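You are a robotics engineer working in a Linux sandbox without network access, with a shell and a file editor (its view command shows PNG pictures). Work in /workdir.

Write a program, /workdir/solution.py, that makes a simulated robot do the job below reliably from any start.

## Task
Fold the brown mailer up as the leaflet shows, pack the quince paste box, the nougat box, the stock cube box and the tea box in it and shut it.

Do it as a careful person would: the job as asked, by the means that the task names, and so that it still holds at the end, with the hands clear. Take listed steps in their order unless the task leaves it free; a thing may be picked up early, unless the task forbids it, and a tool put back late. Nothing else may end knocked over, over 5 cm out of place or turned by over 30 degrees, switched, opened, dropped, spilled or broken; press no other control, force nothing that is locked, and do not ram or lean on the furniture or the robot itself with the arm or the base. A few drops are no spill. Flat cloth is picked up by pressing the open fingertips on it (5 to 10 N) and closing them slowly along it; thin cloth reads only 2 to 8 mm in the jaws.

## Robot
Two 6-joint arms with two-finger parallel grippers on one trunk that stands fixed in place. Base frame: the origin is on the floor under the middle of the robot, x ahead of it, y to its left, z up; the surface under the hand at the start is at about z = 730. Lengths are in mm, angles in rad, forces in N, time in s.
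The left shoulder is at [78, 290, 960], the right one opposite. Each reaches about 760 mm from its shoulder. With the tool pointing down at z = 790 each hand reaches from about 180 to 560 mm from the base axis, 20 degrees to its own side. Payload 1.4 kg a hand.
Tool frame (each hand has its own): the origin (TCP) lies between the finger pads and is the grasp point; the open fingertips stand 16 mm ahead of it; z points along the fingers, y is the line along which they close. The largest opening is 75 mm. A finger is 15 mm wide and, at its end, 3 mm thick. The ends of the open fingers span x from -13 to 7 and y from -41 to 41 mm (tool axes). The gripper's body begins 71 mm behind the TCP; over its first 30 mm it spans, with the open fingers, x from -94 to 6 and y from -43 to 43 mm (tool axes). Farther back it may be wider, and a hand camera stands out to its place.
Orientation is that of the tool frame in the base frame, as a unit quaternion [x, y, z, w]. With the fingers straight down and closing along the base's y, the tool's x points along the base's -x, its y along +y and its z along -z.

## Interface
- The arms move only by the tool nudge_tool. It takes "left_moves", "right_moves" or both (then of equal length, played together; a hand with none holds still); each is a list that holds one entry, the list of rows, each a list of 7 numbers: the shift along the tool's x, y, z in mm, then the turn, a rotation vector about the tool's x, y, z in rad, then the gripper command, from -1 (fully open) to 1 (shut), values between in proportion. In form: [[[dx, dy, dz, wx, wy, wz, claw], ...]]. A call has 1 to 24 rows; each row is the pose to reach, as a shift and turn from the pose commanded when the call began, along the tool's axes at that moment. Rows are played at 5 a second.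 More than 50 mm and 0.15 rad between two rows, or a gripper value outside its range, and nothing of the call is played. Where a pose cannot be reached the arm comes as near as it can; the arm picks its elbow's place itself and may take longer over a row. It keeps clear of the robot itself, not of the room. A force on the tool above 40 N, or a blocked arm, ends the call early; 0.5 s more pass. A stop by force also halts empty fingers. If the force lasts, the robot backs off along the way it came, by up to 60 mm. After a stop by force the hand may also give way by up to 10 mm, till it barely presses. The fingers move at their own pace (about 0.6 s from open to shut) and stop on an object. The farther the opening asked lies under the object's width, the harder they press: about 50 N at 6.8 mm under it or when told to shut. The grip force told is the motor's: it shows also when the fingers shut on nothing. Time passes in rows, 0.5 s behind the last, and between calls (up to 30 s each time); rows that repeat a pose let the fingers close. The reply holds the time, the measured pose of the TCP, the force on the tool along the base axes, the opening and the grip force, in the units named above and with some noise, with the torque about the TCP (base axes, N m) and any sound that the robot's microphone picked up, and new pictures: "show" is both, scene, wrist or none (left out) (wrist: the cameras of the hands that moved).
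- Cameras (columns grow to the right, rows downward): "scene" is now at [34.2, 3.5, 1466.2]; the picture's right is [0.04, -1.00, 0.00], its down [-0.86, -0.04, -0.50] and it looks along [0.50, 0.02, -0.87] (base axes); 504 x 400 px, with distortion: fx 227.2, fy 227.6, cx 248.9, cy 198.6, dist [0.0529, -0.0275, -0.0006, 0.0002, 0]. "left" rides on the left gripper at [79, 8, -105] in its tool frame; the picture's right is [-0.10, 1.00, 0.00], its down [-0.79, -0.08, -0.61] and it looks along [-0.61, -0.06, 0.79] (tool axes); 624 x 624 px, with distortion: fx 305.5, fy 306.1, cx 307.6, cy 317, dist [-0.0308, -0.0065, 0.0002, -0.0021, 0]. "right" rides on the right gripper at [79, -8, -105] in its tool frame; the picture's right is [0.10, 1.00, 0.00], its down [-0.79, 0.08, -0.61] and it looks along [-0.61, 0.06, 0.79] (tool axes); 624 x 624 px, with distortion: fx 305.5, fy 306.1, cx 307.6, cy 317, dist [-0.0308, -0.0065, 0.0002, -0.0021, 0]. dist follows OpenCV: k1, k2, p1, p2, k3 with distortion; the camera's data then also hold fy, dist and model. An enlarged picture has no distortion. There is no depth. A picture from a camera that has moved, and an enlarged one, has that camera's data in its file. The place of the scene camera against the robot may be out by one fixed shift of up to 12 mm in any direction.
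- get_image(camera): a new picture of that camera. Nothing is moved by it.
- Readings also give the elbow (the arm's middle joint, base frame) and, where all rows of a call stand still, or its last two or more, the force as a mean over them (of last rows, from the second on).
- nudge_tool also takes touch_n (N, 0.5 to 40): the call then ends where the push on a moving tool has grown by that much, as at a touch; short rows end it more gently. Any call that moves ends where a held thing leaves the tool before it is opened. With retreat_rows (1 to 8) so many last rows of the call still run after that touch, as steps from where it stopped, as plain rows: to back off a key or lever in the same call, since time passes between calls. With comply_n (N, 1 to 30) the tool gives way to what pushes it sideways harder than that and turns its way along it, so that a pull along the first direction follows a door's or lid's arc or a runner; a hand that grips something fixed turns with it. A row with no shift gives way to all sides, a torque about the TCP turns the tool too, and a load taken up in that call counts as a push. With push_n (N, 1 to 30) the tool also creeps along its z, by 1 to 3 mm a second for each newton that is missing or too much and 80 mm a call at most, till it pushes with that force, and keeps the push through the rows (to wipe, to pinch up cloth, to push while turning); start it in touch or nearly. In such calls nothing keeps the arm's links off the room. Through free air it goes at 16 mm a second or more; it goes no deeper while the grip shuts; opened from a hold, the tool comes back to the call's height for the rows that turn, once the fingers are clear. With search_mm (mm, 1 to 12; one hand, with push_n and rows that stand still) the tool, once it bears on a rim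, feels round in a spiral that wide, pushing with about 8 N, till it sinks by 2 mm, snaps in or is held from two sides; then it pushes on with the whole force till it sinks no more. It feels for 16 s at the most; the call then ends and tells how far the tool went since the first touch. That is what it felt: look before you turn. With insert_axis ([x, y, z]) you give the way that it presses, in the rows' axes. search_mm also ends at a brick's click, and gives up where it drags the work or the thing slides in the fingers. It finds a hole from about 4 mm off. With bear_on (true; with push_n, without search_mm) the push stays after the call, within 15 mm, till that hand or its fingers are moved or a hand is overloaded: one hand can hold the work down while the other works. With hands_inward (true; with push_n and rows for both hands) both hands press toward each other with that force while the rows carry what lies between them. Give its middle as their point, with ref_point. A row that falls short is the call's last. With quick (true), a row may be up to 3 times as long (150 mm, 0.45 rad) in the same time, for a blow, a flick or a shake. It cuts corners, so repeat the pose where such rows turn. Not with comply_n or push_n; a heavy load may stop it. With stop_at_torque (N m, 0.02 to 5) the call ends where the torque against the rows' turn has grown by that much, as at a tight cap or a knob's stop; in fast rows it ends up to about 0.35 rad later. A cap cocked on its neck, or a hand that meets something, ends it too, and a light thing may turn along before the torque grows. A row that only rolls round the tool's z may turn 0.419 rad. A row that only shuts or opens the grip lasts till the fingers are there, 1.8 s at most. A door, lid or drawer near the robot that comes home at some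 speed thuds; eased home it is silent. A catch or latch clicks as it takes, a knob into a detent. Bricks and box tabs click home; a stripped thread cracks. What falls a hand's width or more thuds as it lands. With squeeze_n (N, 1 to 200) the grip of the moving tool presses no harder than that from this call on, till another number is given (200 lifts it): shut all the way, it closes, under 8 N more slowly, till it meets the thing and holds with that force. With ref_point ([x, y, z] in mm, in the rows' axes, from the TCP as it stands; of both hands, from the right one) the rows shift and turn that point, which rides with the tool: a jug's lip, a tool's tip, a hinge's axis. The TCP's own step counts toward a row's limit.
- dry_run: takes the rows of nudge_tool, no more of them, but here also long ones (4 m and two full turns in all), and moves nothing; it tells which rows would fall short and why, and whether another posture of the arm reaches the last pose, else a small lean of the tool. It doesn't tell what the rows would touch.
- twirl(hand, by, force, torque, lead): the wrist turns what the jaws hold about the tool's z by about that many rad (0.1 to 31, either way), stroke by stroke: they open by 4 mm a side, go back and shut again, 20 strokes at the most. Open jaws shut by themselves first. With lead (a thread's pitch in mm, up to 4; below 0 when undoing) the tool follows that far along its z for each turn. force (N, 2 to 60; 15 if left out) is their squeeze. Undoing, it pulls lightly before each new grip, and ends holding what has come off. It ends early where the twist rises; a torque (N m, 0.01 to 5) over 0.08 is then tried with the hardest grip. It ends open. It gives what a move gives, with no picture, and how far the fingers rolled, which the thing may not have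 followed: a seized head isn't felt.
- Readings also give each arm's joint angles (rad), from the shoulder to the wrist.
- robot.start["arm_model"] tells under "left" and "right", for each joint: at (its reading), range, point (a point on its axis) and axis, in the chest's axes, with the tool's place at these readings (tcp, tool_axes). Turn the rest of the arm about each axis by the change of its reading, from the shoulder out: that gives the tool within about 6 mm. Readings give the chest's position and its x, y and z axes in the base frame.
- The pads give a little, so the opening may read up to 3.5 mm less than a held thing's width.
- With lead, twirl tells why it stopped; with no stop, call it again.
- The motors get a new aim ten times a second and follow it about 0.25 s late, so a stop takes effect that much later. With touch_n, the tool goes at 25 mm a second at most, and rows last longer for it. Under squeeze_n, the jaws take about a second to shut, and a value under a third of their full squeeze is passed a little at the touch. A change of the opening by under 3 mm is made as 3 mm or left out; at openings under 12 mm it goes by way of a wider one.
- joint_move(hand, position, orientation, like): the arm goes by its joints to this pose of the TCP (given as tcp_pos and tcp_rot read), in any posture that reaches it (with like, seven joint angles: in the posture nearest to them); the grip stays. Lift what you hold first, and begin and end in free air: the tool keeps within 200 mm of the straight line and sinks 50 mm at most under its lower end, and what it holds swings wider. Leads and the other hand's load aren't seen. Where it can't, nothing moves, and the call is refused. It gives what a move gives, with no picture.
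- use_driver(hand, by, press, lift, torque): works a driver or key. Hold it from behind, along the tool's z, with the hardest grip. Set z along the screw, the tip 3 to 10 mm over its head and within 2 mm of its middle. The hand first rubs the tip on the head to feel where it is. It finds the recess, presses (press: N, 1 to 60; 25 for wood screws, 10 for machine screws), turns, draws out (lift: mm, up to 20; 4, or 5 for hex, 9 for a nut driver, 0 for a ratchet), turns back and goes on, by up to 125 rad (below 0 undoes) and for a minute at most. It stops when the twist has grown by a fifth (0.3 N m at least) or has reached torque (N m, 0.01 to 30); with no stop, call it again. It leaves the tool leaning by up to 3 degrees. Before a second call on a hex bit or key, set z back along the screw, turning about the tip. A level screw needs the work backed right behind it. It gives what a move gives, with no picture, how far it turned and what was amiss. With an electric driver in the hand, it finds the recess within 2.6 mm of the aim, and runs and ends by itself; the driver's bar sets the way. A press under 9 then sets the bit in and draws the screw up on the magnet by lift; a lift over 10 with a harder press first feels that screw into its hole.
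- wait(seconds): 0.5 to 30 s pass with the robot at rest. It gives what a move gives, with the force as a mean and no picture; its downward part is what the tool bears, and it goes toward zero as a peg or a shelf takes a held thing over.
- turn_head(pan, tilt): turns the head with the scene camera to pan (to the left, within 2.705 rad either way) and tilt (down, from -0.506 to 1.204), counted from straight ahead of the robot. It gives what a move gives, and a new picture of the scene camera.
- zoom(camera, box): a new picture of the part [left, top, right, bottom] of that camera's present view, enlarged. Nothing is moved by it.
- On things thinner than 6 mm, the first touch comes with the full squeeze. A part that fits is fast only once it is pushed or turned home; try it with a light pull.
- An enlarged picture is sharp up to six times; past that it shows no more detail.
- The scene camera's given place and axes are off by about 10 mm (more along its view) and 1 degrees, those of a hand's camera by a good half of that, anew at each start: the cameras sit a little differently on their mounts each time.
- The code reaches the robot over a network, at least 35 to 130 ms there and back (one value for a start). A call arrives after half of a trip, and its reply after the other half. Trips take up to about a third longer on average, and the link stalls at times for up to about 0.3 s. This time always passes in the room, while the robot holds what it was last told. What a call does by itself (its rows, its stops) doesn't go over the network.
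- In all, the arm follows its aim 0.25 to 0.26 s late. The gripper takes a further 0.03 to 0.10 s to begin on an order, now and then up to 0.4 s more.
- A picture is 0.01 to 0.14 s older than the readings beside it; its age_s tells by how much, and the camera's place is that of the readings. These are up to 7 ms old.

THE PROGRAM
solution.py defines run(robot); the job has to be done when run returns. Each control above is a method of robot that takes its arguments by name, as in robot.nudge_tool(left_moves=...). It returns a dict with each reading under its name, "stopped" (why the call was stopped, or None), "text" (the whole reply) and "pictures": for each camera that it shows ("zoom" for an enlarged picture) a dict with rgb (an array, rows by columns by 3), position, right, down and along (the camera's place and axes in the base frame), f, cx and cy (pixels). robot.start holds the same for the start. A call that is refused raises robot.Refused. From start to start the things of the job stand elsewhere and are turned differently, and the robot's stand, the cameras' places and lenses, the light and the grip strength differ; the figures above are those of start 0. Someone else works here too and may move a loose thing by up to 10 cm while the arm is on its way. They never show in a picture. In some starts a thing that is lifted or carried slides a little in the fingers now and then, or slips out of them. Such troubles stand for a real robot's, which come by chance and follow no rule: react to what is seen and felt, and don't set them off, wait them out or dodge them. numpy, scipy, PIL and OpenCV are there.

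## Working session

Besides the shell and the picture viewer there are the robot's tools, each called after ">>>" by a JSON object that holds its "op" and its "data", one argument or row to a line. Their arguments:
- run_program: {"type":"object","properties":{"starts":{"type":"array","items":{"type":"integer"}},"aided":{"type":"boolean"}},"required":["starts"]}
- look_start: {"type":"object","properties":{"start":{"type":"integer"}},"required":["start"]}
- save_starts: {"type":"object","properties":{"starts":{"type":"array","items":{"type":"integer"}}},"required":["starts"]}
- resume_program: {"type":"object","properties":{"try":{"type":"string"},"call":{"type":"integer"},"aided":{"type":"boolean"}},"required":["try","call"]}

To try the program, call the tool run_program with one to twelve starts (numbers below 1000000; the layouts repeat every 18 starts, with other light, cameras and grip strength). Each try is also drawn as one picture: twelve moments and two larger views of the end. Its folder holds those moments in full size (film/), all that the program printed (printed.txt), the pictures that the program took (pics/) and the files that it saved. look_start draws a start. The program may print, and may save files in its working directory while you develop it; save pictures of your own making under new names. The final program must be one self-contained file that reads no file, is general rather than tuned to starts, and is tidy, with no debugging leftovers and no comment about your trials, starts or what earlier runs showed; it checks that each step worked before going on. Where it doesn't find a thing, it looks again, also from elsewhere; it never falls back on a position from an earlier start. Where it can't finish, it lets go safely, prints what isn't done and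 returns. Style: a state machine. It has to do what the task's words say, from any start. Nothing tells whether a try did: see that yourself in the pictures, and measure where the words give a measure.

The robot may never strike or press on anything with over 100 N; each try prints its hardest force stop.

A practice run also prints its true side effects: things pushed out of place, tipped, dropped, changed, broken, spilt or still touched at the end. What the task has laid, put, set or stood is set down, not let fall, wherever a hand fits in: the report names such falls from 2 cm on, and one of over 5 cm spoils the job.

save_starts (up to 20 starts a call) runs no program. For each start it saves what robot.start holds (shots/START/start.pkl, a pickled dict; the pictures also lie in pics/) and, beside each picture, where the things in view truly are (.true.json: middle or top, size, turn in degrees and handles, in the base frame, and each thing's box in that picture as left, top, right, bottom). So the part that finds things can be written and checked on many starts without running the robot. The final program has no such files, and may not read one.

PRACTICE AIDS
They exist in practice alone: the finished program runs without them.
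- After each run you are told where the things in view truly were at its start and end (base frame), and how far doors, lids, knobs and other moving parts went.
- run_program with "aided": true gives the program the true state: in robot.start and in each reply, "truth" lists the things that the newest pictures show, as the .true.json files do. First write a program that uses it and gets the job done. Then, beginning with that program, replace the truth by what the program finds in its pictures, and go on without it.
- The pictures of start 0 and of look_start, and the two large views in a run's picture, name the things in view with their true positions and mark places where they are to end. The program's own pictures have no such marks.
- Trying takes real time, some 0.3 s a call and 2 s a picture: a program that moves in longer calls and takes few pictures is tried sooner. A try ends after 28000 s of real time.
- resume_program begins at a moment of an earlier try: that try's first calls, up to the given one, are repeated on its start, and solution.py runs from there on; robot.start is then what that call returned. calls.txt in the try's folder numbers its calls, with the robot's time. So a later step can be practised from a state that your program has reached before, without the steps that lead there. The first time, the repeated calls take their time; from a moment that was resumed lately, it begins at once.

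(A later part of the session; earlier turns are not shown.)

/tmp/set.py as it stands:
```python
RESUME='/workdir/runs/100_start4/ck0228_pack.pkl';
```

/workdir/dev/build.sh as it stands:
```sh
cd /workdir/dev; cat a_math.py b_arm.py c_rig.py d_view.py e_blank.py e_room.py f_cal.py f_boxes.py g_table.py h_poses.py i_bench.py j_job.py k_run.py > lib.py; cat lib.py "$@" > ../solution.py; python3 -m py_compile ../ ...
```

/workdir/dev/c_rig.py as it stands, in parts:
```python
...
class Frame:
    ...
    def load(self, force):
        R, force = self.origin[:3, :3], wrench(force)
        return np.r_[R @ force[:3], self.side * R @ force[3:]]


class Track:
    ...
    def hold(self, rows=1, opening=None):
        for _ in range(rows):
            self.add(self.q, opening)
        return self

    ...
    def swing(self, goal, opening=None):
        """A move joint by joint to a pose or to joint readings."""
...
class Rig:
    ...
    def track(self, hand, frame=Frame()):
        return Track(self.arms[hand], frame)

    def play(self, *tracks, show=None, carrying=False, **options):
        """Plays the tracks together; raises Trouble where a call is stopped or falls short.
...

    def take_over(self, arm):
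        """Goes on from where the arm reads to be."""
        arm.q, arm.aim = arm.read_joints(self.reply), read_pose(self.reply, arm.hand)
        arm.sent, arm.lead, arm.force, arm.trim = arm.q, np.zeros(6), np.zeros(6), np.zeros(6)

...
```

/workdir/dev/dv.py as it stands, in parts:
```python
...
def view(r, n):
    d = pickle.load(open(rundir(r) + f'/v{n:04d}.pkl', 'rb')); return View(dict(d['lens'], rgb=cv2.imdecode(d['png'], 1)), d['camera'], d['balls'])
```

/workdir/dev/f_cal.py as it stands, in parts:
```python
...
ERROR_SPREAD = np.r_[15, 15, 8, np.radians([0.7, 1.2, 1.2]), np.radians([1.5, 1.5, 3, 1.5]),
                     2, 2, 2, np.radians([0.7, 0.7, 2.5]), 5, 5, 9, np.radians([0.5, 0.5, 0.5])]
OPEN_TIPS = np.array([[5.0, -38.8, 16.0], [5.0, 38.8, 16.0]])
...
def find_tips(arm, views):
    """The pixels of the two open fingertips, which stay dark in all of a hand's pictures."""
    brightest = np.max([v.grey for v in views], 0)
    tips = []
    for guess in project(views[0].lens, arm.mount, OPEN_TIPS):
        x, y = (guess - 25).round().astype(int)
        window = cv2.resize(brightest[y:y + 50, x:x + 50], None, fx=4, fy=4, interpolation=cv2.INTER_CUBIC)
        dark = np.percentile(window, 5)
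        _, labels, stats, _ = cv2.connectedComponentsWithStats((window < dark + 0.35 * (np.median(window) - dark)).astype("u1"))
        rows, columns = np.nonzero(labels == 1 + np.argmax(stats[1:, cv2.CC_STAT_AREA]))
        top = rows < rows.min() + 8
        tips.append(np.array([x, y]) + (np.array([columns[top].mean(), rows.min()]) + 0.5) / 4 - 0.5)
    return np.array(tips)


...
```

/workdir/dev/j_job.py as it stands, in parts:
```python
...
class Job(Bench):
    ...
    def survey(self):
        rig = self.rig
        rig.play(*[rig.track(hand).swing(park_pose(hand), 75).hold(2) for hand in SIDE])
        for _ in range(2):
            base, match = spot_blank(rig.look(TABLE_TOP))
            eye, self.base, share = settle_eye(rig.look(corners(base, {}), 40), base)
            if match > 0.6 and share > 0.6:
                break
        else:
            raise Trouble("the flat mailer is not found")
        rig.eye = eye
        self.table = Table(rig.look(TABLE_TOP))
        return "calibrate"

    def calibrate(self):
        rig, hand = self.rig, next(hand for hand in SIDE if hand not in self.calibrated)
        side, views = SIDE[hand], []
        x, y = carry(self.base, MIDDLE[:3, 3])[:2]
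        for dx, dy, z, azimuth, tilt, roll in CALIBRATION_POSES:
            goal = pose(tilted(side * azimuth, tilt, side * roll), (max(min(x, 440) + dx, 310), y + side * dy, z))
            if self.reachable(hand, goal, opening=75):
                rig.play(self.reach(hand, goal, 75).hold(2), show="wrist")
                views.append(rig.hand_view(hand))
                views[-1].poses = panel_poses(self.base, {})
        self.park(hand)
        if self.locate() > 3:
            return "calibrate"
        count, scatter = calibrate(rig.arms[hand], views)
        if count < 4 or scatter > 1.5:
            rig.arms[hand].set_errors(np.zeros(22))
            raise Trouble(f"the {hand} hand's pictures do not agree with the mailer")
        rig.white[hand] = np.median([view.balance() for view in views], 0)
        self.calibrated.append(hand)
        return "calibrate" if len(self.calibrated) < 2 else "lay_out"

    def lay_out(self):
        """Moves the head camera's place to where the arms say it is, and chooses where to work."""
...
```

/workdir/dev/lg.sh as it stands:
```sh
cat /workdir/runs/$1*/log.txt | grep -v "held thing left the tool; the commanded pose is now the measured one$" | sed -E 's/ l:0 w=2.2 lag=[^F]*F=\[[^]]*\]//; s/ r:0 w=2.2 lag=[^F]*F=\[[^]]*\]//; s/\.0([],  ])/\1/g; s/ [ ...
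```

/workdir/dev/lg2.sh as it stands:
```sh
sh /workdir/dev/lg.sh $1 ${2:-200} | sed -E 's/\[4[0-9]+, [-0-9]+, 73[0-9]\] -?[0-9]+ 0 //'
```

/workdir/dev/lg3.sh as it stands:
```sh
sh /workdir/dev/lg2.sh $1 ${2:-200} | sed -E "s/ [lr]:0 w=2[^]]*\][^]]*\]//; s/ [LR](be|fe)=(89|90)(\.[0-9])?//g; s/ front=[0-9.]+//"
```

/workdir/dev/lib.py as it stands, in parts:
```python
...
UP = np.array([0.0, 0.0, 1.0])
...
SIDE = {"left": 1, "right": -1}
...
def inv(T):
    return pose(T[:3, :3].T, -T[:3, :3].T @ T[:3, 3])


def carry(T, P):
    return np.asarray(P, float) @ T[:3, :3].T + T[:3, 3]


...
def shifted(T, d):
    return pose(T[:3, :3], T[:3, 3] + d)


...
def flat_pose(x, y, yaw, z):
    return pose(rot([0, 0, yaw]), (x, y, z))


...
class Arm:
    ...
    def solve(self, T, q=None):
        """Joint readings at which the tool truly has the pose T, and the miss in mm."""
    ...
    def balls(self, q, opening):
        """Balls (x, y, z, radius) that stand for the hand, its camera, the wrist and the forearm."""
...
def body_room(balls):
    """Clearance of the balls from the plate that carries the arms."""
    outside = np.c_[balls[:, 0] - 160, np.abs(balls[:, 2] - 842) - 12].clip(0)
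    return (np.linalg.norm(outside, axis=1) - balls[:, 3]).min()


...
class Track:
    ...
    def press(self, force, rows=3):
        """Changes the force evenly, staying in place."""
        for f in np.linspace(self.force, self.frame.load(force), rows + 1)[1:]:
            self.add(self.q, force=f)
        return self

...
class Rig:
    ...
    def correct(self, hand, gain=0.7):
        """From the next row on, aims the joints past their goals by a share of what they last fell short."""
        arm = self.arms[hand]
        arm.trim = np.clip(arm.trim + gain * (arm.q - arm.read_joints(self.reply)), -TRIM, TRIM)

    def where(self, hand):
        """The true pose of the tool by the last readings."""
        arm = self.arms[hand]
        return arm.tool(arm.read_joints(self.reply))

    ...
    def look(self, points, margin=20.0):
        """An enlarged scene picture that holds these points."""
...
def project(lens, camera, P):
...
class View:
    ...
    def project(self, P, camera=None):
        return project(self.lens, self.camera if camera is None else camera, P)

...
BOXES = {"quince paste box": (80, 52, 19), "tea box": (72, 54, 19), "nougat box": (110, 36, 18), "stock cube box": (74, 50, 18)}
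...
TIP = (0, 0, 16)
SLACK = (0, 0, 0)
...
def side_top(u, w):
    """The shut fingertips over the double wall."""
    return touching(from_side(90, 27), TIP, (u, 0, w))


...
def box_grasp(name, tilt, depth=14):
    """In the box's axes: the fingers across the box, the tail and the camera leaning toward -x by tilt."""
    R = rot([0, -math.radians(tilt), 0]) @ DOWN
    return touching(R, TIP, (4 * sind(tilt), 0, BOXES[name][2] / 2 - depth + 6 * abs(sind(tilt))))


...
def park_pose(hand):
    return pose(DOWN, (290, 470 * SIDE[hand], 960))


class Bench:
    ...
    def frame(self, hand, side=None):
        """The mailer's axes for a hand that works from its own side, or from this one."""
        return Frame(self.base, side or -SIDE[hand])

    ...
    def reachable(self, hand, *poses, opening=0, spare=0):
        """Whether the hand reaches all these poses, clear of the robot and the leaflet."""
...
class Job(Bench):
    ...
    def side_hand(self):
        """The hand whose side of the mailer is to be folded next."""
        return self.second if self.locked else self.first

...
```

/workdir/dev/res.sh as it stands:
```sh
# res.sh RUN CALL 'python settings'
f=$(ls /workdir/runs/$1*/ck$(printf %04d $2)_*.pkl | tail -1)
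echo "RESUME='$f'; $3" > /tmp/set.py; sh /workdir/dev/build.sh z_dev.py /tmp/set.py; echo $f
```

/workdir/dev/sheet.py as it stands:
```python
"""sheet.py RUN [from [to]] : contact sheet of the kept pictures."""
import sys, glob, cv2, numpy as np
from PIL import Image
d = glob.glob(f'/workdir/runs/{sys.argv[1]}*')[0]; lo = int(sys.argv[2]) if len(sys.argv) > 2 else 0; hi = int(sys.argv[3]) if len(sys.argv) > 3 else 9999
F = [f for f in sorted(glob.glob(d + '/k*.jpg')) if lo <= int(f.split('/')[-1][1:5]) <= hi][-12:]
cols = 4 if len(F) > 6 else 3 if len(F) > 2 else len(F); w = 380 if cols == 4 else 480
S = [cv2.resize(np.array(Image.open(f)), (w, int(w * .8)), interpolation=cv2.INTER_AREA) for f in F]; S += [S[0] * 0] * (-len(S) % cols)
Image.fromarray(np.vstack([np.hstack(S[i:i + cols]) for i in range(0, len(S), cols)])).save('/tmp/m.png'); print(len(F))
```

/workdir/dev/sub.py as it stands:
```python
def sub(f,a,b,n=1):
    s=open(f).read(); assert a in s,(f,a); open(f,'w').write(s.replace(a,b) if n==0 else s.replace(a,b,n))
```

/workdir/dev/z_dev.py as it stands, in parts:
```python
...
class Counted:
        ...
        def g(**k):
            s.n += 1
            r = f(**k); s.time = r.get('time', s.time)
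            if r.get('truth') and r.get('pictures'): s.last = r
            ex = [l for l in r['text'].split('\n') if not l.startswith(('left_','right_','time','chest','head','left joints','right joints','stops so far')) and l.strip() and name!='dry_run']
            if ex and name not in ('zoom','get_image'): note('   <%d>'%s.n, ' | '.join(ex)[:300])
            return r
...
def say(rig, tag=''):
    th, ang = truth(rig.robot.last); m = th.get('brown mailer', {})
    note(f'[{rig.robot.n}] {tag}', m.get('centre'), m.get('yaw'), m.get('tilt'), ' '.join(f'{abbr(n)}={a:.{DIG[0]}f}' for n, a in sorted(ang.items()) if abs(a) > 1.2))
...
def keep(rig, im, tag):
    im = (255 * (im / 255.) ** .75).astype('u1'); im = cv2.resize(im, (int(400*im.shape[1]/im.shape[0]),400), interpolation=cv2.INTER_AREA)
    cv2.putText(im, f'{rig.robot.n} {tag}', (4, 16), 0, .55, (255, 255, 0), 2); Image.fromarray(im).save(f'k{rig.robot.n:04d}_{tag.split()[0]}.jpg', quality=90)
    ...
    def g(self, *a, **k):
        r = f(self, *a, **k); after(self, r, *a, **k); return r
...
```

View /tmp/m.png

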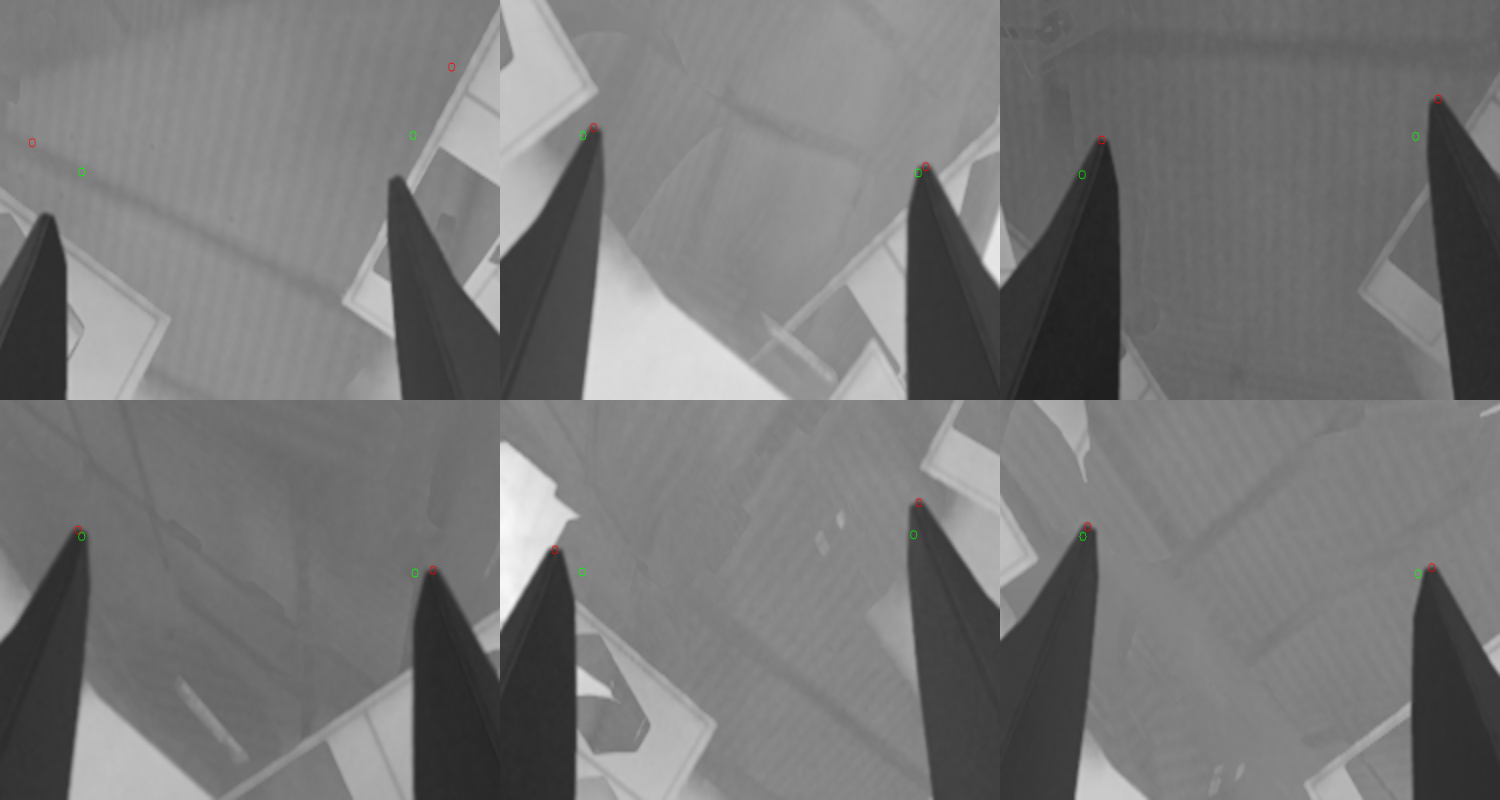

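```bash
cd /workdir/dev; cat > s.py <<'E'
from sub import sub
sub('f_cal.py', '''        x, y = (guess - 25).round().astype(int)
        window = cv2.resize(brightest[y:y + 50, x:x + 50], None''', '''        x, y = (guess - 50).round().astype(int)
        window = cv2.resize(brightest[y:y + 140, x:x + 100], None''')
sub('f_cal.py', "np.percentile(window, 5)", "np.percentile(window, 3)")
sub('c_rig.py', '''            row = re.search(r"row (\\d+)", stopped or "")
''', '''            self.anchor(*(SIDE if stopped else part[0][0]))
            row = re.search(r"row (\\d+)", stopped or "")
''')
sub('c_rig.py', '''    def take_over(self, arm):''', '''    def anchor(self, *hands):
        """Commands the poses last read: rows count from the pose commanded, which is not told at the start or after a stop."""
        for hand in hands:
            try:
                self.robot.joint_move(hand=hand, position=self.reply[hand + "_tcp_pos"], orientation=self.reply[hand + "_tcp_rot"],
                                      like=self.reply[hand + "_joint angles"])
            except self.robot.Refused:
                pass

    def take_over(self, arm):''')
sub('j_job.py', '''        rig = self.rig
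        rig.play(*[rig.track(hand).swing(park_pose(hand), 75).hold(2) for hand in SIDE])''', '''        rig = self.rig
        rig.anchor(*SIDE)
        rig.play(*[rig.track(hand).swing(park_pose(hand), 75).hold(2) for hand in SIDE])''')
E
python3 s.py; sh build.sh; cat > s.py <<'E'
from dv import *
import sys
from multiprocessing import Pool
def one(d):
  r=d.split('/')[-1]; out=[]
  cks=sorted(glob.glob(d+'/ck*calibrate.pkl'))
  if len(cks)<2: return out
  fs = sorted(glob.glob(d+'/v00[0123]*.pkl'))
  for ck,nx in zip(cks,cks[1:]+[None]):
    n=int(ck.split('/')[-1][2:6]); 
    try: job=load(r,n)
    except Exception as e: return [r+str(e)]
    hand=next(h for h in SIDE if h not in job.calibrated)
    vs=[]
    for f in fs:
      if int(f[-8:-4])<=n: continue
      v=view(r,int(f[-8:-4]))
      if v.width!=624 or 'dist' not in v.lens: break
      vs.append(v)
    if not vs: continue
    arm=job.rig.arms[hand]
    t=find_tips(arm,vs); g=project(vs[0].lens, arm.mount, OPEN_TIPS)
    out.append(f'{r} {hand} {len(vs)} {(t-g).round(1).tolist()} span {np.linalg.norm(t[0]-t[1])-np.linalg.norm(g[0]-g[1]):.1f}')
  last=sorted(glob.glob(d+'/ck*lay_out.pkl'))
  if last:
    job=load(r,int(last[0].split('/')[-1][2:6]))
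    out.append('    '+str({h:(round(float(np.abs(a.errors/ERROR_SPREAD).max()),1), int(np.abs(a.errors/ERROR_SPREAD).argmax())) for h,a in job.rig.arms.items()}))
  return out
for d in sorted(glob.glob('/workdir/runs/*')):
  for l in one(d): print(l)
E
python3 s.py 2>&1 | tail -60
```

```text
074_start11 left 7 [[-11.6, -7.4], [-14.4, -5.6]] span -2.9
074_start11 right 7 [[4.2, -11.6], [18.5, -11.3]] span 14.3
094_start11 left 7 [[-11.6, -7.4], [-14.4, -5.9]] span -2.9
094_start11 right 7 [[4.2, -11.6], [18.5, -11.3]] span 14.3
    {'left': (1.2, 0), 'right': (1.4, 11)}
097_start0 left 8 [[-6.5, 9.9], [-15.6, 10.9]] span -9.1
097_start0 right 7 [[-16.1, -6.1], [-2.4, -7.1]] span 13.6
    {'left': (1.6, 0), 'right': (1.7, 0)}
097_start1 left 8 [[-9.4, -10.3], [6.3, -10.7]] span 15.6
097_start1 right 8 [[0.0, -0.8], [14.4, -0.9]] span 14.4
    {'left': (1.4, 18), 'right': (1.2, 18)}
097_start4 left 8 [[-13.4, -8.3], [2.8, -12.1]] span 16.5
097_start4 right 8 [[2.3, -3.8], [6.5, -2.1]] span 4.3
    {'left': (2.5, 11), 'right': (1.2, 9)}
097_start9 left 8 [[2.3, 7.2], [11.2, 7.1]] span 8.9
097_start9 right 8 [[-1.8, -6.1], [-1.5, -9.2]] span 0.0
    {'left': (1.1, 11), 'right': (2.0, 21)}
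100_start1 left 8 [[-9.4, -10.3], [6.3, -10.7]] span 15.7
100_start1 right 8 [[0.0, -0.8], [14.4, -0.9]] span 14.4
    {'left': (1.4, 18), 'right': (1.3, 18)}
100_start2 left 7 [[-4.1, 0.3], [-9.2, 0.4]] span -5.1
100_start2 right 7 [[-5.3, -8.1], [0.2, -8.0]] span 5.5
    {'left': (1.3, 4), 'right': (1.6, 9)}
100_start3 left 8 [[-17.5, 15.7], [-7.7, 15.6]] span 9.8
100_start3 right 8 [[5.5, -2.8], [3.6, -2.1]] span -1.9
    {'left': (11.1, 10), 'right': (0.9, 6)}
100_start4 left 8 [[-13.4, -8.3], [2.8, -12.1]] span 16.5
100_start4 right 8 [[2.3, -3.8], [6.5, -2.1]] span 4.3
    {'left': (2.5, 11), 'right': (1.1, 9)}
100_start5 left 8 [[9.9, -12.6], [11.2, -14.2]] span 1.5
100_start5 right 7 [[-1.6, -2.5], [9.0, -1.1]] span 10.7
    {'left': (1.2, 17), 'right': (1.0, 0)}
100_start9 left 8 [[2.4, 7.2], [11.2, 7.1]] span 8.9
100_start9 right 8 [[-1.8, -6.1], [-1.5, -9.2]] span 0.1
    {'left': (1.1, 11), 'right': (2.0, 21)}
```

```bash
cd /workdir/dev; python3 - <<'E'
from sub import sub
sub('j_job.py', '''        if count < 4 or scatter > 1.5:''', '''        if count < 4 or scatter > 1.8 or np.abs(rig.arms[hand].errors / ERROR_SPREAD).max() > 4.5:''')
E
sh build.sh; cat > s.py <<'E'
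from dv import *
job = load('100_start9', 77)
name='stock cube box'
box=flat_pose(239,290,math.radians(176),739)
print(job.rig.arms['left'].low, job.rig.arms['left'].high)
for hand in SIDE:
  arm=job.rig.arms[hand]
  for turn in (0,math.pi):
    for tilt in (-60,-45,-30,-15,0,15,30,45,60):
        G=box@flat_pose(0,0,turn,0)@box_grasp(name,tilt)
        q,m=arm.solve(G); q2,m2=arm.solve(shifted(G,UP*45))
        if m<30: print(hand,turn,tilt,q,round(m,1),round(m2,1),round(body_room(arm.balls(q,75))),round(body_room(arm.balls(q2,75))))
E
python3 s.py; cat fake.py | head -70; ls ../shots | head -40
```

```text
[-2.58 -1.54  0.03 -1.54  0.03 -2.06] [3.02 2.06 3.05 1.54 3.11 2.06]
left 3.141592653589793 -60 [0.07 1.31 1.43 1.47 1.58 0.04] 0.0 2.9 109 81
left 3.141592653589793 -45 [0.07 1.05 1.7  1.18 1.58 0.03] 0.0 0.0 93 82
left 3.141592653589793 -30 [0.07 0.81 1.98 0.89 1.58 0.03] 0.0 0.0 58 82
left 3.141592653589793 -15 [0.07 0.57 2.25 0.59 1.58 0.03] 0.0 0.0 22 56
left 3.141592653589793 0 [0.06 0.35 2.52 0.28 1.58 0.03] 0.0 0.0 -16 28
left 3.141592653589793 15 [ 0.06  0.15  2.79 -0.05  1.57  0.02] 0.0 0.0 -18 5
left 3.141592653589793 30 [ 0.05  0.05  3.   -0.48  1.56  0.02] 25.8 0.0 -1 -18
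"""Offline kinematic check of the whole job with a robot that follows perfectly."""
import sys, pickle, json, glob, time
import lib
from lib import *
np.set_printoptions(precision=0, suppress=True, linewidth=190)
class FakeRobot:
    def __init__(s, start): s.start = start
    def wait(s, **k): pass
def fake(n, verbose=False, mirror=False):
    start = pickle.load(open(f'/workdir/shots/{n}/start.pkl', 'rb'))
    tj = json.load(open(glob.glob(f'/workdir/shots/{n}/pics/*scene.true.json')[0])); things = tj if isinstance(tj, list) else tj.get('things', tj.get('truth'))
    th = {t['name']: t for t in things}
    for f in glob.glob(f'/workdir/shots/{n}/pics/*.true.json'):
        tj = json.load(open(f))
        for t in (tj if isinstance(tj, list) else tj.get('things', tj.get('truth'))): th.setdefault(t['name'], t)
    job = Job(FakeRobot(start)); rig = job.rig; log = {}; cur = ['']
    def play(*tracks, **k):
        tracks = [t for t in tracks if t.rows]
        for i in range(max(len(t.rows) for t in tracks)):
            for t in tracks: t.arm.q, t.arm.opening, t.arm.force = t.rows[min(i, len(t.rows) - 1)]
            B = {h: a.balls(a.q, a.opening) for h, a in rig.arms.items()}; L = log.setdefault(cur[0], dict(body=999, arms=999, leaf=999, elbow=999, mail=999, up=999, rows=0)); L['rows'] += 1
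            L['body'] = min(L['body'], *[body_room(b) for h, b in B.items()]); L['arms'] = min(L['arms'], room_between(*B.values()))
            L['elbow'] = min(L['elbow'], *[100 * a.q[2] for a in rig.arms.values()])
            if job.table:
                L['leaf'] = min(L['leaf'], *[job.table.before_leaflet(b, b[:, 3]) for b in B.values()])
                if cur[0].startswith('pack'): L['up'] = min(L['up'], *[room_to_panels(b[12:], panel_poses(job.base, job.angles)) for b in B.values()])
                if verbose:
                    for h, b in B.items():
                        if cur[0].startswith('pack'):
                            for name, T in panel_poses(job.base, job.angles).items():
                                r = [room_to_panels(b[k:k+1], {name: T}) for k in range(12, len(b))] if room_to_panels(b[12:], {name: T}) < 3 else [9]
                                if min(r) < 3: print(cur[0], i, h, name, 12 + np.argmin(r), round(min(r)), carry(inv(job.base), b[12 + np.argmin(r), :3]))
                        if job.table.before_leaflet(b, b[:, 3]) < 5:
                            k = np.argmin([job.table.before_leaflet(x[None], x[3]) for x in b]); print(cur[0], i, h, 'leaf', k, b[k])
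        if job.table: L['mail'] = min(L['mail'], job.table.before_leaflet(corners(job.base, job.angles)))
        rig.clicks += 2
    rig.play = play; rig.where = lambda h: rig.arms[h].tool(); rig.look = lambda *a: None; rig.hand_view = lambda h: type('V', (), {'balance': lambda s: np.zeros(2)})(); rig.correct = lambda *a: None
    rig.width = lambda h: 2.3 if rig.arms[h].opening < 1 else rig.arms[h].opening + (6 if rig.arms[h].opening > 20 else 1.2)
    m = th['brown mailer']; base = flat_pose(*m['centre'][:2], math.radians(m['yaw']), TABLE + HALF)
    lib.spot_blank = lambda v: (base, 1); lib.settle_eye = lambda v, b: (rig.eye, b, 1); lib.calibrate = lambda a, v: (len(v), 0); lib.box_shown = lambda *a: 1
    if n < 9:
        d = pickle.load(open(f'/workdir/runs/072_start{n + 18}/survey.pkl', 'rb')); t = RealTable(View(dict(d['wide'][1], rgb=d['wide'][0]), d['eye'], d['balls']))
    else:
        t = RealTable(View(start['pictures']['scene'], rig.eye)); t.near = max(215, np.median(t.foot[:, 0]) - 475); t.left, t.right = min(t.left, 600), max(t.right, -560)
    lib.Table = lambda v: t
    truth = {k: flat_pose(*th[k]['centre'][:2], math.radians(th[k]['yaw']), TABLE + BOXES[k][2] / 2) for k in BOXES}
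    job.find_box = lambda name: job.boxes.setdefault(name, truth[name]); lib.fit_box = lambda v, name, near: job.boxes.get(name)
    def locate(*a):
        if cur[0].startswith('place') and abs(math.degrees(wrap(yaw_of(job.base) - yaw_of(job.site)))) < 7.2: job.base = job.base @ MIDDLE @ flat_pose(0, 0, wrap(yaw_of(job.site) - yaw_of(job.base)), 0) @ inv(MIDDLE)
        return 0
    job.locate = locate; job.still_shows = lambda *a: False
    state = 'survey'; seen = {}; t0 = time.time(); err = ''
    while state != 'done':
        seen[state] = seen.get(state, 0) + 1; cur[0] = f'{state}{seen[state]}'
        if seen[state] > 7: err = 'LOOP ' + state; break
        try: state = getattr(job, state)()
        except Trouble as e:
            import traceback; err = f'{cur[0]}: {e} @' + ','.join(str(f.lineno) for f in traceback.extract_tb(e.__traceback__)[1:-1]); break
    bad = [f"{k}:" + ' '.join(f'{a}={v[a]:.0f}' for a, lim in (('body', 21), ('elbow', 68), ('arms', 22), ('leaf', 10), ('mail', 15), ('up', -30)) if v[a] < lim) for k, v in log.items()]
    print(n, 'm', job.side, 'near %.0f foot %.0f site %.0f' % (t.near, t.foot[:, 0].min(), job.site[0, 3]), {k: v for k, v in seen.items() if k in ('clear', 'place')}, 'rows', sum(v['rows'] for v in log.values()), '%.0fs' % (time.time() - t0), err, '|', '; '.join(b for b in bad if not b.endswith(':')), flush=True)
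RealTable = lib.Table
if __name__ == '__main__':
    for n in sys.argv[1:]: fake(int(n.strip('v')), 'v' in n)
0
1
10
11
12
13
14
15
16
17
2
3
4
5
6
7
8
9
```

```bash
cd /workdir/dev; cat > s.py <<'E'
from dv import *
import time
rows=[]
for n in range(18):
    th={}
    for f in glob.glob(f'/workdir/shots/{n}/pics/*.true.json'):
        tj = json.load(open(f))
        for t in (tj if isinstance(tj, list) else tj.get('things', tj.get('truth'))): th.setdefault(t['name'], t)
    print(n, ' '.join(f"{k[:3]}({th[k]['centre'][0]:.0f},{th[k]['centre'][1]:.0f},{th[k]['yaw']%180:.0f})" for k in ['brown mailer',*BOXES] if k in th))
job = load('100_start9', 77); job.table.foot=job.table.foot+(300,0)
name='stock cube box'; hand='left'
t0=time.process_time()
TI=(0, 15, -15, 30, -30, 42, -42, 52)
for x in range(680,170,-50):
    line=f'{x:4d} '
    for y in range(0,560,60):
        s=''
        for yaw in range(0,180,30):
            box=flat_pose(x,y,math.radians(yaw),739)
            ok=any(job.reachable(hand,box@G,shifted(box@G,UP*45),opening=75) for tilt in TI for turn in (0,math.pi) for G in [flat_pose(0,0,turn,0)@box_grasp(name,tilt)])
            s+='#' if ok else '.'
        line+=s+' '
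    print(line)
print(time.process_time()-t0)
E
OMP_NUM_THREADS=1 python3 s.py
```

```text
0 bro(421,82,66) qui(622,264,128) tea(563,-261,83) nou(327,-226,59) sto(480,388,26)
1 bro(349,-27,125) qui(424,272,142) tea(489,-282,179) nou(302,-346,77) sto(314,303,126)
2 bro(437,-49,133) qui(552,295,179) tea(556,-388,9) nou(373,-368,141) sto(420,352,32)
3 bro(303,139,60) qui(483,420,169) tea(496,-188,177) nou(272,-265,111) sto(306,436,49)
4 bro(420,-18,135) qui(510,369,177) tea(584,-266,134) nou(421,-336,80) sto(382,404,110)
5 bro(449,87,76) qui(547,339,138) tea(538,-157,61) nou(398,-339,32) sto(327,262,111)
6 bro(396,-54,120) qui(379,304,24) tea(555,-279,40) nou(272,-411,53) sto(447,176,44)
7 bro(301,64,99) qui(429,279,59) tea(422,-252,117) nou(249,-258,117) sto(259,338,74)
8 bro(343,15,160) qui(537,213,7) tea(529,-375,85) nou(352,-368,57) sto(283,264,3)
9 bro(422,-60,111) qui(368,378,73) tea(539,-371,19) nou(358,-353,50) sto(237,290,176)
10 bro(442,18,82) qui(586,232,177) tea(411,-419,159) nou(577,-325,137) sto(462,293,23)
11 bro(392,9,100) qui(584,423,153) tea(580,-180,41) nou(426,-305,51) sto(591,259,81)
12 bro(519,24,49) qui(614,389,148) tea(624,-183,14) nou(420,-191,1) sto(472,487,33)
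13 bro(465,-16,68) qui(579,317,170) tea(673,-393,16) nou(416,-356,28) sto(425,274,61)
14 bro(448,68,90) qui(609,252,5) tea(554,-218,103) nou(464,-359,67) sto(495,337,114)
15 bro(407,88,65) qui(401,312,62) tea(559,-198,60) nou(437,-299,9) sto(457,485,122)
16 bro(432,-38,61) qui(570,236,61) tea(536,-314,132) nou(372,-340,75) sto(353,344,148)
17 bro(317,74,101) qui(451,347,116) tea(490,-204,38) nou(286,-312,72) sto(260,424,1)
 680 ...... #....# #....# ##...# ##...# ##...# ##...# ##...# ##.... ##.... 
 630 #...## #...## ##..## ##..## ##..## ###.## ###..# ###..# ###..# ###... 
 580 #...## ##..## ##.### ###.## ###.## ###.## ###.## ###.## ####.# ####.# 
 530 ##.### ##.### ###### ###### ###### ###### ###### ###### ###### ####.# 
 480 ##.### ###### ###### ###### ###### ###### ###### ###### ###### ###### 
 430 ###### ###### ###### ###### ###### ###### ###### ###### ###### ###### 
 380 ###### ###### ###### ###### ###### ###### ###### ###### ###### ###### 
 330 ###### ###### ###### ###### ###### ###### ###### ###### ###### ###### 
 280 ###### ###### ###### ###### ###### ###### ###### ###### ###### ###### 
 230 ###.## ###.## ###.## ###.## ###.## ###.## ###.## ###.## ###.## ###.## 
 180 #..... #..... #..... #..... #..... #..... #..... #..... #..... #..... 
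24.144516099
```

```bash
cd /workdir/dev; awk '/== raise_side call 145/,/END/' ../runs/100_start5/log.txt | sed -E 's/\.0([],  ])/\1/g' | cut -c1-210; python3 sheet.py 100_start5 150 190
```

```text
== raise_side call 145 t=287 cpu=11
[146]   raise_side l:9 w=0 lag=[-1  1  0] F=[-1  0  2] r:5 w=2.2 lag=[ 0 -2 -1] F=[0 1 0]
[147]   raise_side l:6 w=0 lag=[-1 -2 -1] F=[-2  2 -2]
[148]   raise_side l:4 w=0 lag=[-2 -1 -4] F=[-2  2 -2] r:9 w=2.2 lag=[ 5 -6 -4] F=[ 1  1 15]
[149]   locate [423.5 -10. ] turn -1.5 d=8.4 share=0.79 left outer=17 left inner=3 back=73 lid=4 | true [427, -8, 734] -92 2 back=75 front=85 Lbe=87 Lfe=85 Linner=7 Louter=14 Ltop=8
[150]   raise_side l:15 w=0 lag=[ 0 -1 -1] F=[-3 -1  0] r:0 w=2.2 lag=[ 6 -6 -4] F=[ 0  0 14]
[151]   raise_side l:0 w=0 lag=[ 0 -1 -1] F=[-2  1 -2] r:2 w=2.2 lag=[ 1 -3 -4] F=[ 0 -1 11]
[152]   locate [423.4 -11.1] turn -1.5 d=1.1 share=0.91 back=75 lid=2 | true [427, -8, 733] -92 2 front=88 Lbe=90 Lfe=90 Linner=3 Louter=90 Ltop=6
== roll_side call 152 t=298 cpu=11
[153]   roll_side l:24 w=30.4 lag=[ -3 -14 -13] F=[ 0 -1  2] r:0 w=2.2 lag=[ 2 -3 -4] F=[ 0 -1 12]
== squeeze_side call 153 t=303 cpu=11
[154]   squeeze_side l:4 w=24 lag=[ -2 -11  -4] F=[-2 -3  0] r:0 w=2.2 lag=[ 2 -3 -4] F=[-1 -1 12]
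[155]   watch [426, -9, 732] -92 0 back=83 front=86 Lbe=89 Lfe=89 Linner=85 Louter=89 Ltop=79
[156]   squeeze_side l:4 w=21.6 lag=[  1 -10  -1] F=[-2 -4  2] r:0 w=2.2 lag=[ 2 -4 -4] F=[-2  0  9]
[157]   watch [427, -10, 732] -93 0 front=86 Lbe=91 Lfe=90 Linner=89 Louter=90 Ltop=78
   <158> stopped in row 3 (left hand): the held thing left the tool; the commanded pose is now the measured one
[159]   squeeze_side l:4 w=18.4 lag=[ 0 -9 -1] F=[-1 -3  1] r:0 w=2.2 lag=[ 2 -3 -4] F=[-3  3 13]
[160]   watch [428, -10, 732] -93 0 front=86 Lbe=91 Lfe=93 Linner=98 Louter=90 Ltop=72
[161]   squeeze_side l:4 w=16.5 lag=[ 1 -8 -1] F=[ 1 -1  3] r:0 w=2.2 lag=[ 2 -3 -4] F=[-2  2 12]
[162]   watch [428, -10, 732] -93 0 front=86 Lbe=91 Lfe=92 Linner=104 Louter=90 Ltop=70
   <163> stopped in row 2 (left hand): the held thing left the tool; the commanded pose is now the measured one
[164]   squeeze_side l:4 w=12.2 lag=[ 0 -7 -1] F=[1 0 2] r:0 w=2.2 lag=[ 2 -2 -4] F=[-1 -1 13]
[165]   watch [429, -10, 732] -93 0 front=86 Lbe=90 Lfe=90 Linner=111 Louter=90 Ltop=69
[166]   squeeze_side l:16 w=12.3 lag=[  1  -8 -16] F=[-1  0 -6] r:0 w=2.2 lag=[ 1 -3 -4] F=[ 1  1 15]
[167]   watch [428, -9, 732] -93 0 back=83 front=86 Lbe=90 Lfe=90 Linner=105 Louter=90 Ltop=75
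[168]   squeeze_side l:4 w=19.2 lag=[ 1 -1 -3] F=[-1 -1  0] r:0 w=2.2 lag=[ 1 -3 -4] F=[-1  0 13]
[169]   watch [428, -9, 732] -93 0 front=86 Lbe=90 Lfe=90 Linner=105 Louter=90 Ltop=74
[170]   squeeze_side l:4 w=16.2 lag=[-1 -1 -3] F=[2 2 0] r:0 w=2.2 lag=[ 1 -3 -4] F=[-1  0 13]
[171]   watch [428, -9, 732] -92 0 front=86 Lbe=90 Lfe=90 Linner=105 Louter=90 Ltop=74
[172]   squeeze_side l:4 w=11.8 lag=[ 1 -1 -3] F=[ 2  2 -2] r:0 w=2.2 lag=[ 1 -3 -4] F=[ 0  1 13]
[173]   watch [428, -9, 732] -92 0 front=86 Lbe=90 Lfe=90 Linner=107 Louter=90 Ltop=73
[174]   squeeze_side l:4 w=10.6 lag=[ 4  0 -2] F=[1 1 0] r:0 w=2.2 lag=[ 1 -3 -4] F=[-1  0 15]
[175]   watch [428, -9, 732] -93 0 front=86 Lbe=90 Lfe=90 Linner=112 Louter=90 Ltop=68
[176]   squeeze_side l:16 w=11.4 lag=[ 0 -4 -9] F=[ 0  1 -3] r:0 w=2.2 lag=[ 0 -3 -4] F=[ 0  1 13]
[177]   watch [426, -6, 732] -92 0 back=83 front=86 Lbe=90 Lfe=90 Linner=108 Louter=90 Ltop=72
[178]   squeeze_side l:5 w=30.2 lag=[-2 -1 -2] F=[2 3 0] r:0 w=2.2 lag=[ 0 -3 -4] F=[-2  1 14]
[179]   watch [426, -6, 732] -92 0 front=86 Lbe=90 Lfe=90 Linner=107 Louter=90 Ltop=72
== lock_side call 179 t=329 cpu=11
[180]   lock_side l:4 w=0 lag=[-1  1  2] F=[-1 -2  0] r:0 w=2.2 lag=[ 0 -3 -4] F=[-2  0 13]
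[181]   lock_side l:18 w=0 lag=[ 1 -2 -2] F=[ 0 -1 -3] r:0 w=2.2 lag=[ 0 -3 -4] F=[ 0  0 12]
[182]   lock_side l:4 w=0 lag=[ 1 -1  0] F=[ 0 -1  2] r:0 w=2.2 lag=[ 0 -3 -4] F=[-1  0 13]
[183]   lock_side l:18 w=0 lag=[-2  0 -4] F=[ 2  3 -1] r:0 w=2.2 lag=[ 0 -3 -4] F=[-2  1 13]
[184]   lock_side l:4 w=0 lag=[ 0  2 -1] F=[-1 -1 -1] r:0 w=2.2 lag=[ 0 -3 -4] F=[-1  2 13]
[185]   lock_side l:18 w=0 lag=[ 0 -2 -4] F=[ 0  0 -3] r:0 w=2.2 lag=[ 0 -3 -4] F=[ 0  1 12]
!! lock_side Trouble('the left side wall has not clicked') lock_side:1708
[186] FAIL [426, -6, 732] -92 0 front=86 Lbe=90 Lfe=90 Linner=104 Louter=90 Ltop=76
[187] END [426, -6, 732] -92 0 front=86 Lbe=90 Lfe=90 Linner=104 Louter=90 Ltop=76
12
```

```bash
cd /workdir/dev; cat > /tmp/x.py <<'E'
def snap(job, hand, tag):
    rig = job.rig
    v = rig.look(carry(job.base, [(-SIDE[hand] * 92, 0, 55)]), 45); keep(rig, v.rgb, tag); 
    T = inv(job.frame(hand).origin) @ rig.where(hand)
    say(rig, f'{tag} tip={carry(T, TIP).round(1)}')
    p = rig.robot.get_image(camera=hand)['pictures'][hand]['rgb']; keep(rig, p[150:450, 130:505], tag + 'w')
def work(job, state):
    rig, hand = job.rig, job.side_hand(); DIG[0] = 1
    for u, push in ((88, 20), (93, 24)):
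        rig.play(job.track(hand).line(side_top(u, 72), opening=0).hold(3))
        rig.correct(hand, 1)
        rig.play(job.track(hand).line(side_top(u, 68)).hold(2)); snap(job, hand, f'a{u}')
        for share in (0.25, 1):
            rig.play(job.track(hand).line(side_top(u, 60), step=3, force=share * push * np.array([-0.15, 0.15, -1])).hold(3)); snap(job, hand, f'b{u}_{share}')
        rig.play(job.track(hand).press(SLACK).line(side_top(u, 85)))
E
sh res.sh 100_start5 179 ""; sh build.sh z_dev.py /tmp/set.py /tmp/x.py
```

```text
/workdir/runs/100_start5/ck0179_lock_side.pkl
```

>>> {"op": "resume_program", "data": {
  "try": "100_start5",
  "call": 179,
  "aided": true
}}

```text
start 5: the program ran to its end; ended at 344 s after 23 calls; force stops 0; side effects: ob box front is still touched; picture: runs/102_start5/film.png
truly, at the start (base frame, mm): brown mailer middle [449.0, 87.0, 731.0], turned -104.0 degrees; quince paste box middle [547.0, 339.0, 739.0], turned -42.0 degrees; brown mailer inside top [452.0, 86.0, 733.0], turned -104.0 degrees; nougat box middle [398.0, -339.0, 739.0], turned -148.0 degrees; stock cube box middle [327.0, 262.0, 739.0], turned -69.0 degrees; tea box middle [538.0, -157.0, 739.0], turned -119.0 degrees; brown mailer front wall middle [366.0, 107.0, 731.0], turned to 0.0 degrees (shut 90.0, open 0.0); brown mailer left front ear middle [396.0, 223.0, 731.0], turned to -0.0 degrees (shut 90.0, open 0.0); brown mailer right front ear middle [338.0, -10.0, 731.0], turned to -0.0 degrees (shut 90.0, open 0.0); brown mailer right inner wall middle [403.0, -98.0, 731.0], turned to 0.0 degrees (shut 90.0, open 0.0); brown mailer right wall top middle [410.0, -68.0, 731.0], turned to 0.0 degrees (shut 90.0, open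 0.0); brown mailer right outer wall middle [418.0, -37.0, 731.0], turned to -0.0 degrees (shut 90.0, open 0.0); brown mailer left outer wall middle [479.0, 210.0, 731.0], turned to -0.0 degrees (shut 90.0, open 0.0); brown mailer left wall top middle [487.0, 241.0, 731.0], turned to 0.0 degrees (shut 90.0, open 0.0); brown mailer left inner wall middle [494.0, 271.0, 731.0], turned to 0.0 degrees (shut 90.0, open 0.0); brown mailer back wall middle [531.0, 66.0, 731.0], turned to -0.0 degrees (shut 90.0, open 0.0)
truly, at the end (base frame, mm): brown mailer middle [426.0, -6.0, 732.0], turned -92.0 degrees; quince paste box middle [358.0, 440.0, 739.0], turned 0.0 degrees; brown mailer inside top [430.0, -6.0, 733.0], turned -92.0 degrees; stock cube box middle [476.0, 439.0, 739.0], turned 179.0 degrees; brown mailer left wall top middle [428.0, 89.0, 789.0], turned to 92.5 degrees (shut 90.0, open 0.0); brown mailer right front ear middle [364.0, -124.0, 759.0], turned to 0.0 degrees (shut 90.0, open 0.0); brown mailer front wall middle [368.0, -4.0, 760.0], turned to 86.6 degrees (shut 90.0, open 0.0); brown mailer left inner wall middle [429.0, 85.0, 761.0], turned to 86.8 degrees (shut 90.0, open 0.0); brown mailer left outer wall middle [429.0, 93.0, 761.0], turned to 89.5 degrees (shut 90.0, open 0.0); brown mailer left front ear middle [395.0, 90.0, 760.0], turned to 89.5 degrees (shut 90.0, open 0.0); brown mailer left lid wing middle [491.0, 100.0, 845.0], turned to -1.1 degrees (shut 90.0, open 0.0); brown mailer left back ear middle [461.0, 88.0, 760.0], turned to 89.5 degrees (shut 90.0, open 0.0); brown mailer right outer wall middle [422.0, -133.0, 732.0], turned to 0.6 degrees (shut 90.0, open 0.0); brown mailer lid middle [487.0, -8.0, 844.0], turned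 to -0.8 degrees (shut 90.0, open 0.0); brown mailer right wall top middle [422.0, -165.0, 732.0], turned to -0.0 degrees (shut 90.0, open 0.0); brown mailer back wall middle [484.0, -8.0, 761.0], turned to 87.6 degrees (shut 90.0, open 0.0)
truly, parts that move: brown mailer front wall turns from 90 (shut) to 0 (open) degrees: 0 at the start, -2.9 to 121.1 on the way, 86.6 at the end; brown mailer left front ear turns from 90 (shut) to 0 (open) degrees: -0 at the start, -0 to 92.7 on the way, 89.5 at the end; brown mailer right front ear turns from 90 (shut) to 0 (open) degrees: -0 at the start, -0 to -0 on the way, 0 at the end; brown mailer right inner wall turns from 90 (shut) to 0 (open) degrees: 0 at the start, 0 to 0 on the way, -0 at the end; brown mailer right wall top turns from 90 (shut) to 0 (open) degrees: 0 at the start, 0 to 0 on the way, -0 at the end; brown mailer right outer wall turns from 90 (shut) to 0 (open) degrees: -0 at the start, -1.5 to 3.6 on the way, 0.6 at the end; brown mailer left outer wall turns from 90 (shut) to 0 (open) degrees: -0 at the start, -1.9 to 90.5 on the way, 89.5 at the end; brown mailer left wall top turns from 90 (shut) to 0 (open) degrees: 0 at the start, -0.1 to 93.9 on the way, 92.5 at the end
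```

```bash
cd /workdir/dev; sh lg3.sh 102; python3 sheet.py 102 0 205
```

```text
[180]   work l:4 w=0 lag=[-1  1  2] F=[-1 -2  1]
[181]   work l:3 w=0 lag=[ 0 -1 -2] F=[-1 -1  1]
[182] a88 tip=[87.7 -1.4 66.3] Linner=107.3 Louter=89.8 Ltop=71.7
[184]   work l:6 w=0 lag=[ -1 -10 -14] F=[0 0 2]
[185] b88_0.25 tip=[ 89.1 -10.7  46.1] back=82.9 Linner=107.2 Louter=89.8 Ltop=71.8
[187]   work l:4 w=0 lag=[  5 -29 -38] F=[3 1 5]
[188] b88_1 tip=[ 82.9 -31.3  21.6] back=82.9 Linner=105.8 Louter=89.7 Ltop=73.2
[190]   work l:4 w=0 lag=[ 1 -1 -2] F=[-2 -2 -1]
[191]   work l:4 w=0 lag=[ 1  2 -1] F=[0 1 0]
[192]   work l:3 w=0 lag=[-1 -2 -2] F=[-1 -1  0]
[193] a93 tip=[94.  -2.2 66.2] Linner=105.8 Louter=89.7 Ltop=73.2
   <195> heard: click, click
[195]   work l:6 w=0 lag=[ 0 -5 -1] F=[-2 -3  9]
[196] b93_0.25 tip=[92.5 -5.5 58.9] Linner=98.4 Louter=90 Ltop=80.8
[198]   work l:4 w=0 lag=[ 3 -8 -5] F=[-3 -4 24]
[199] b93_1 tip=[90.3 -8.  54.6] back=87.5 Linner=86.5 Louter=90.4 Ltop=93.9
[201]   work l:4 w=0 lag=[-1 -5 -5] F=[ 1  0 -1]
[202] END Linner=86.8 Louter=89.5 Ltop=92.5
time 344.3
12
```

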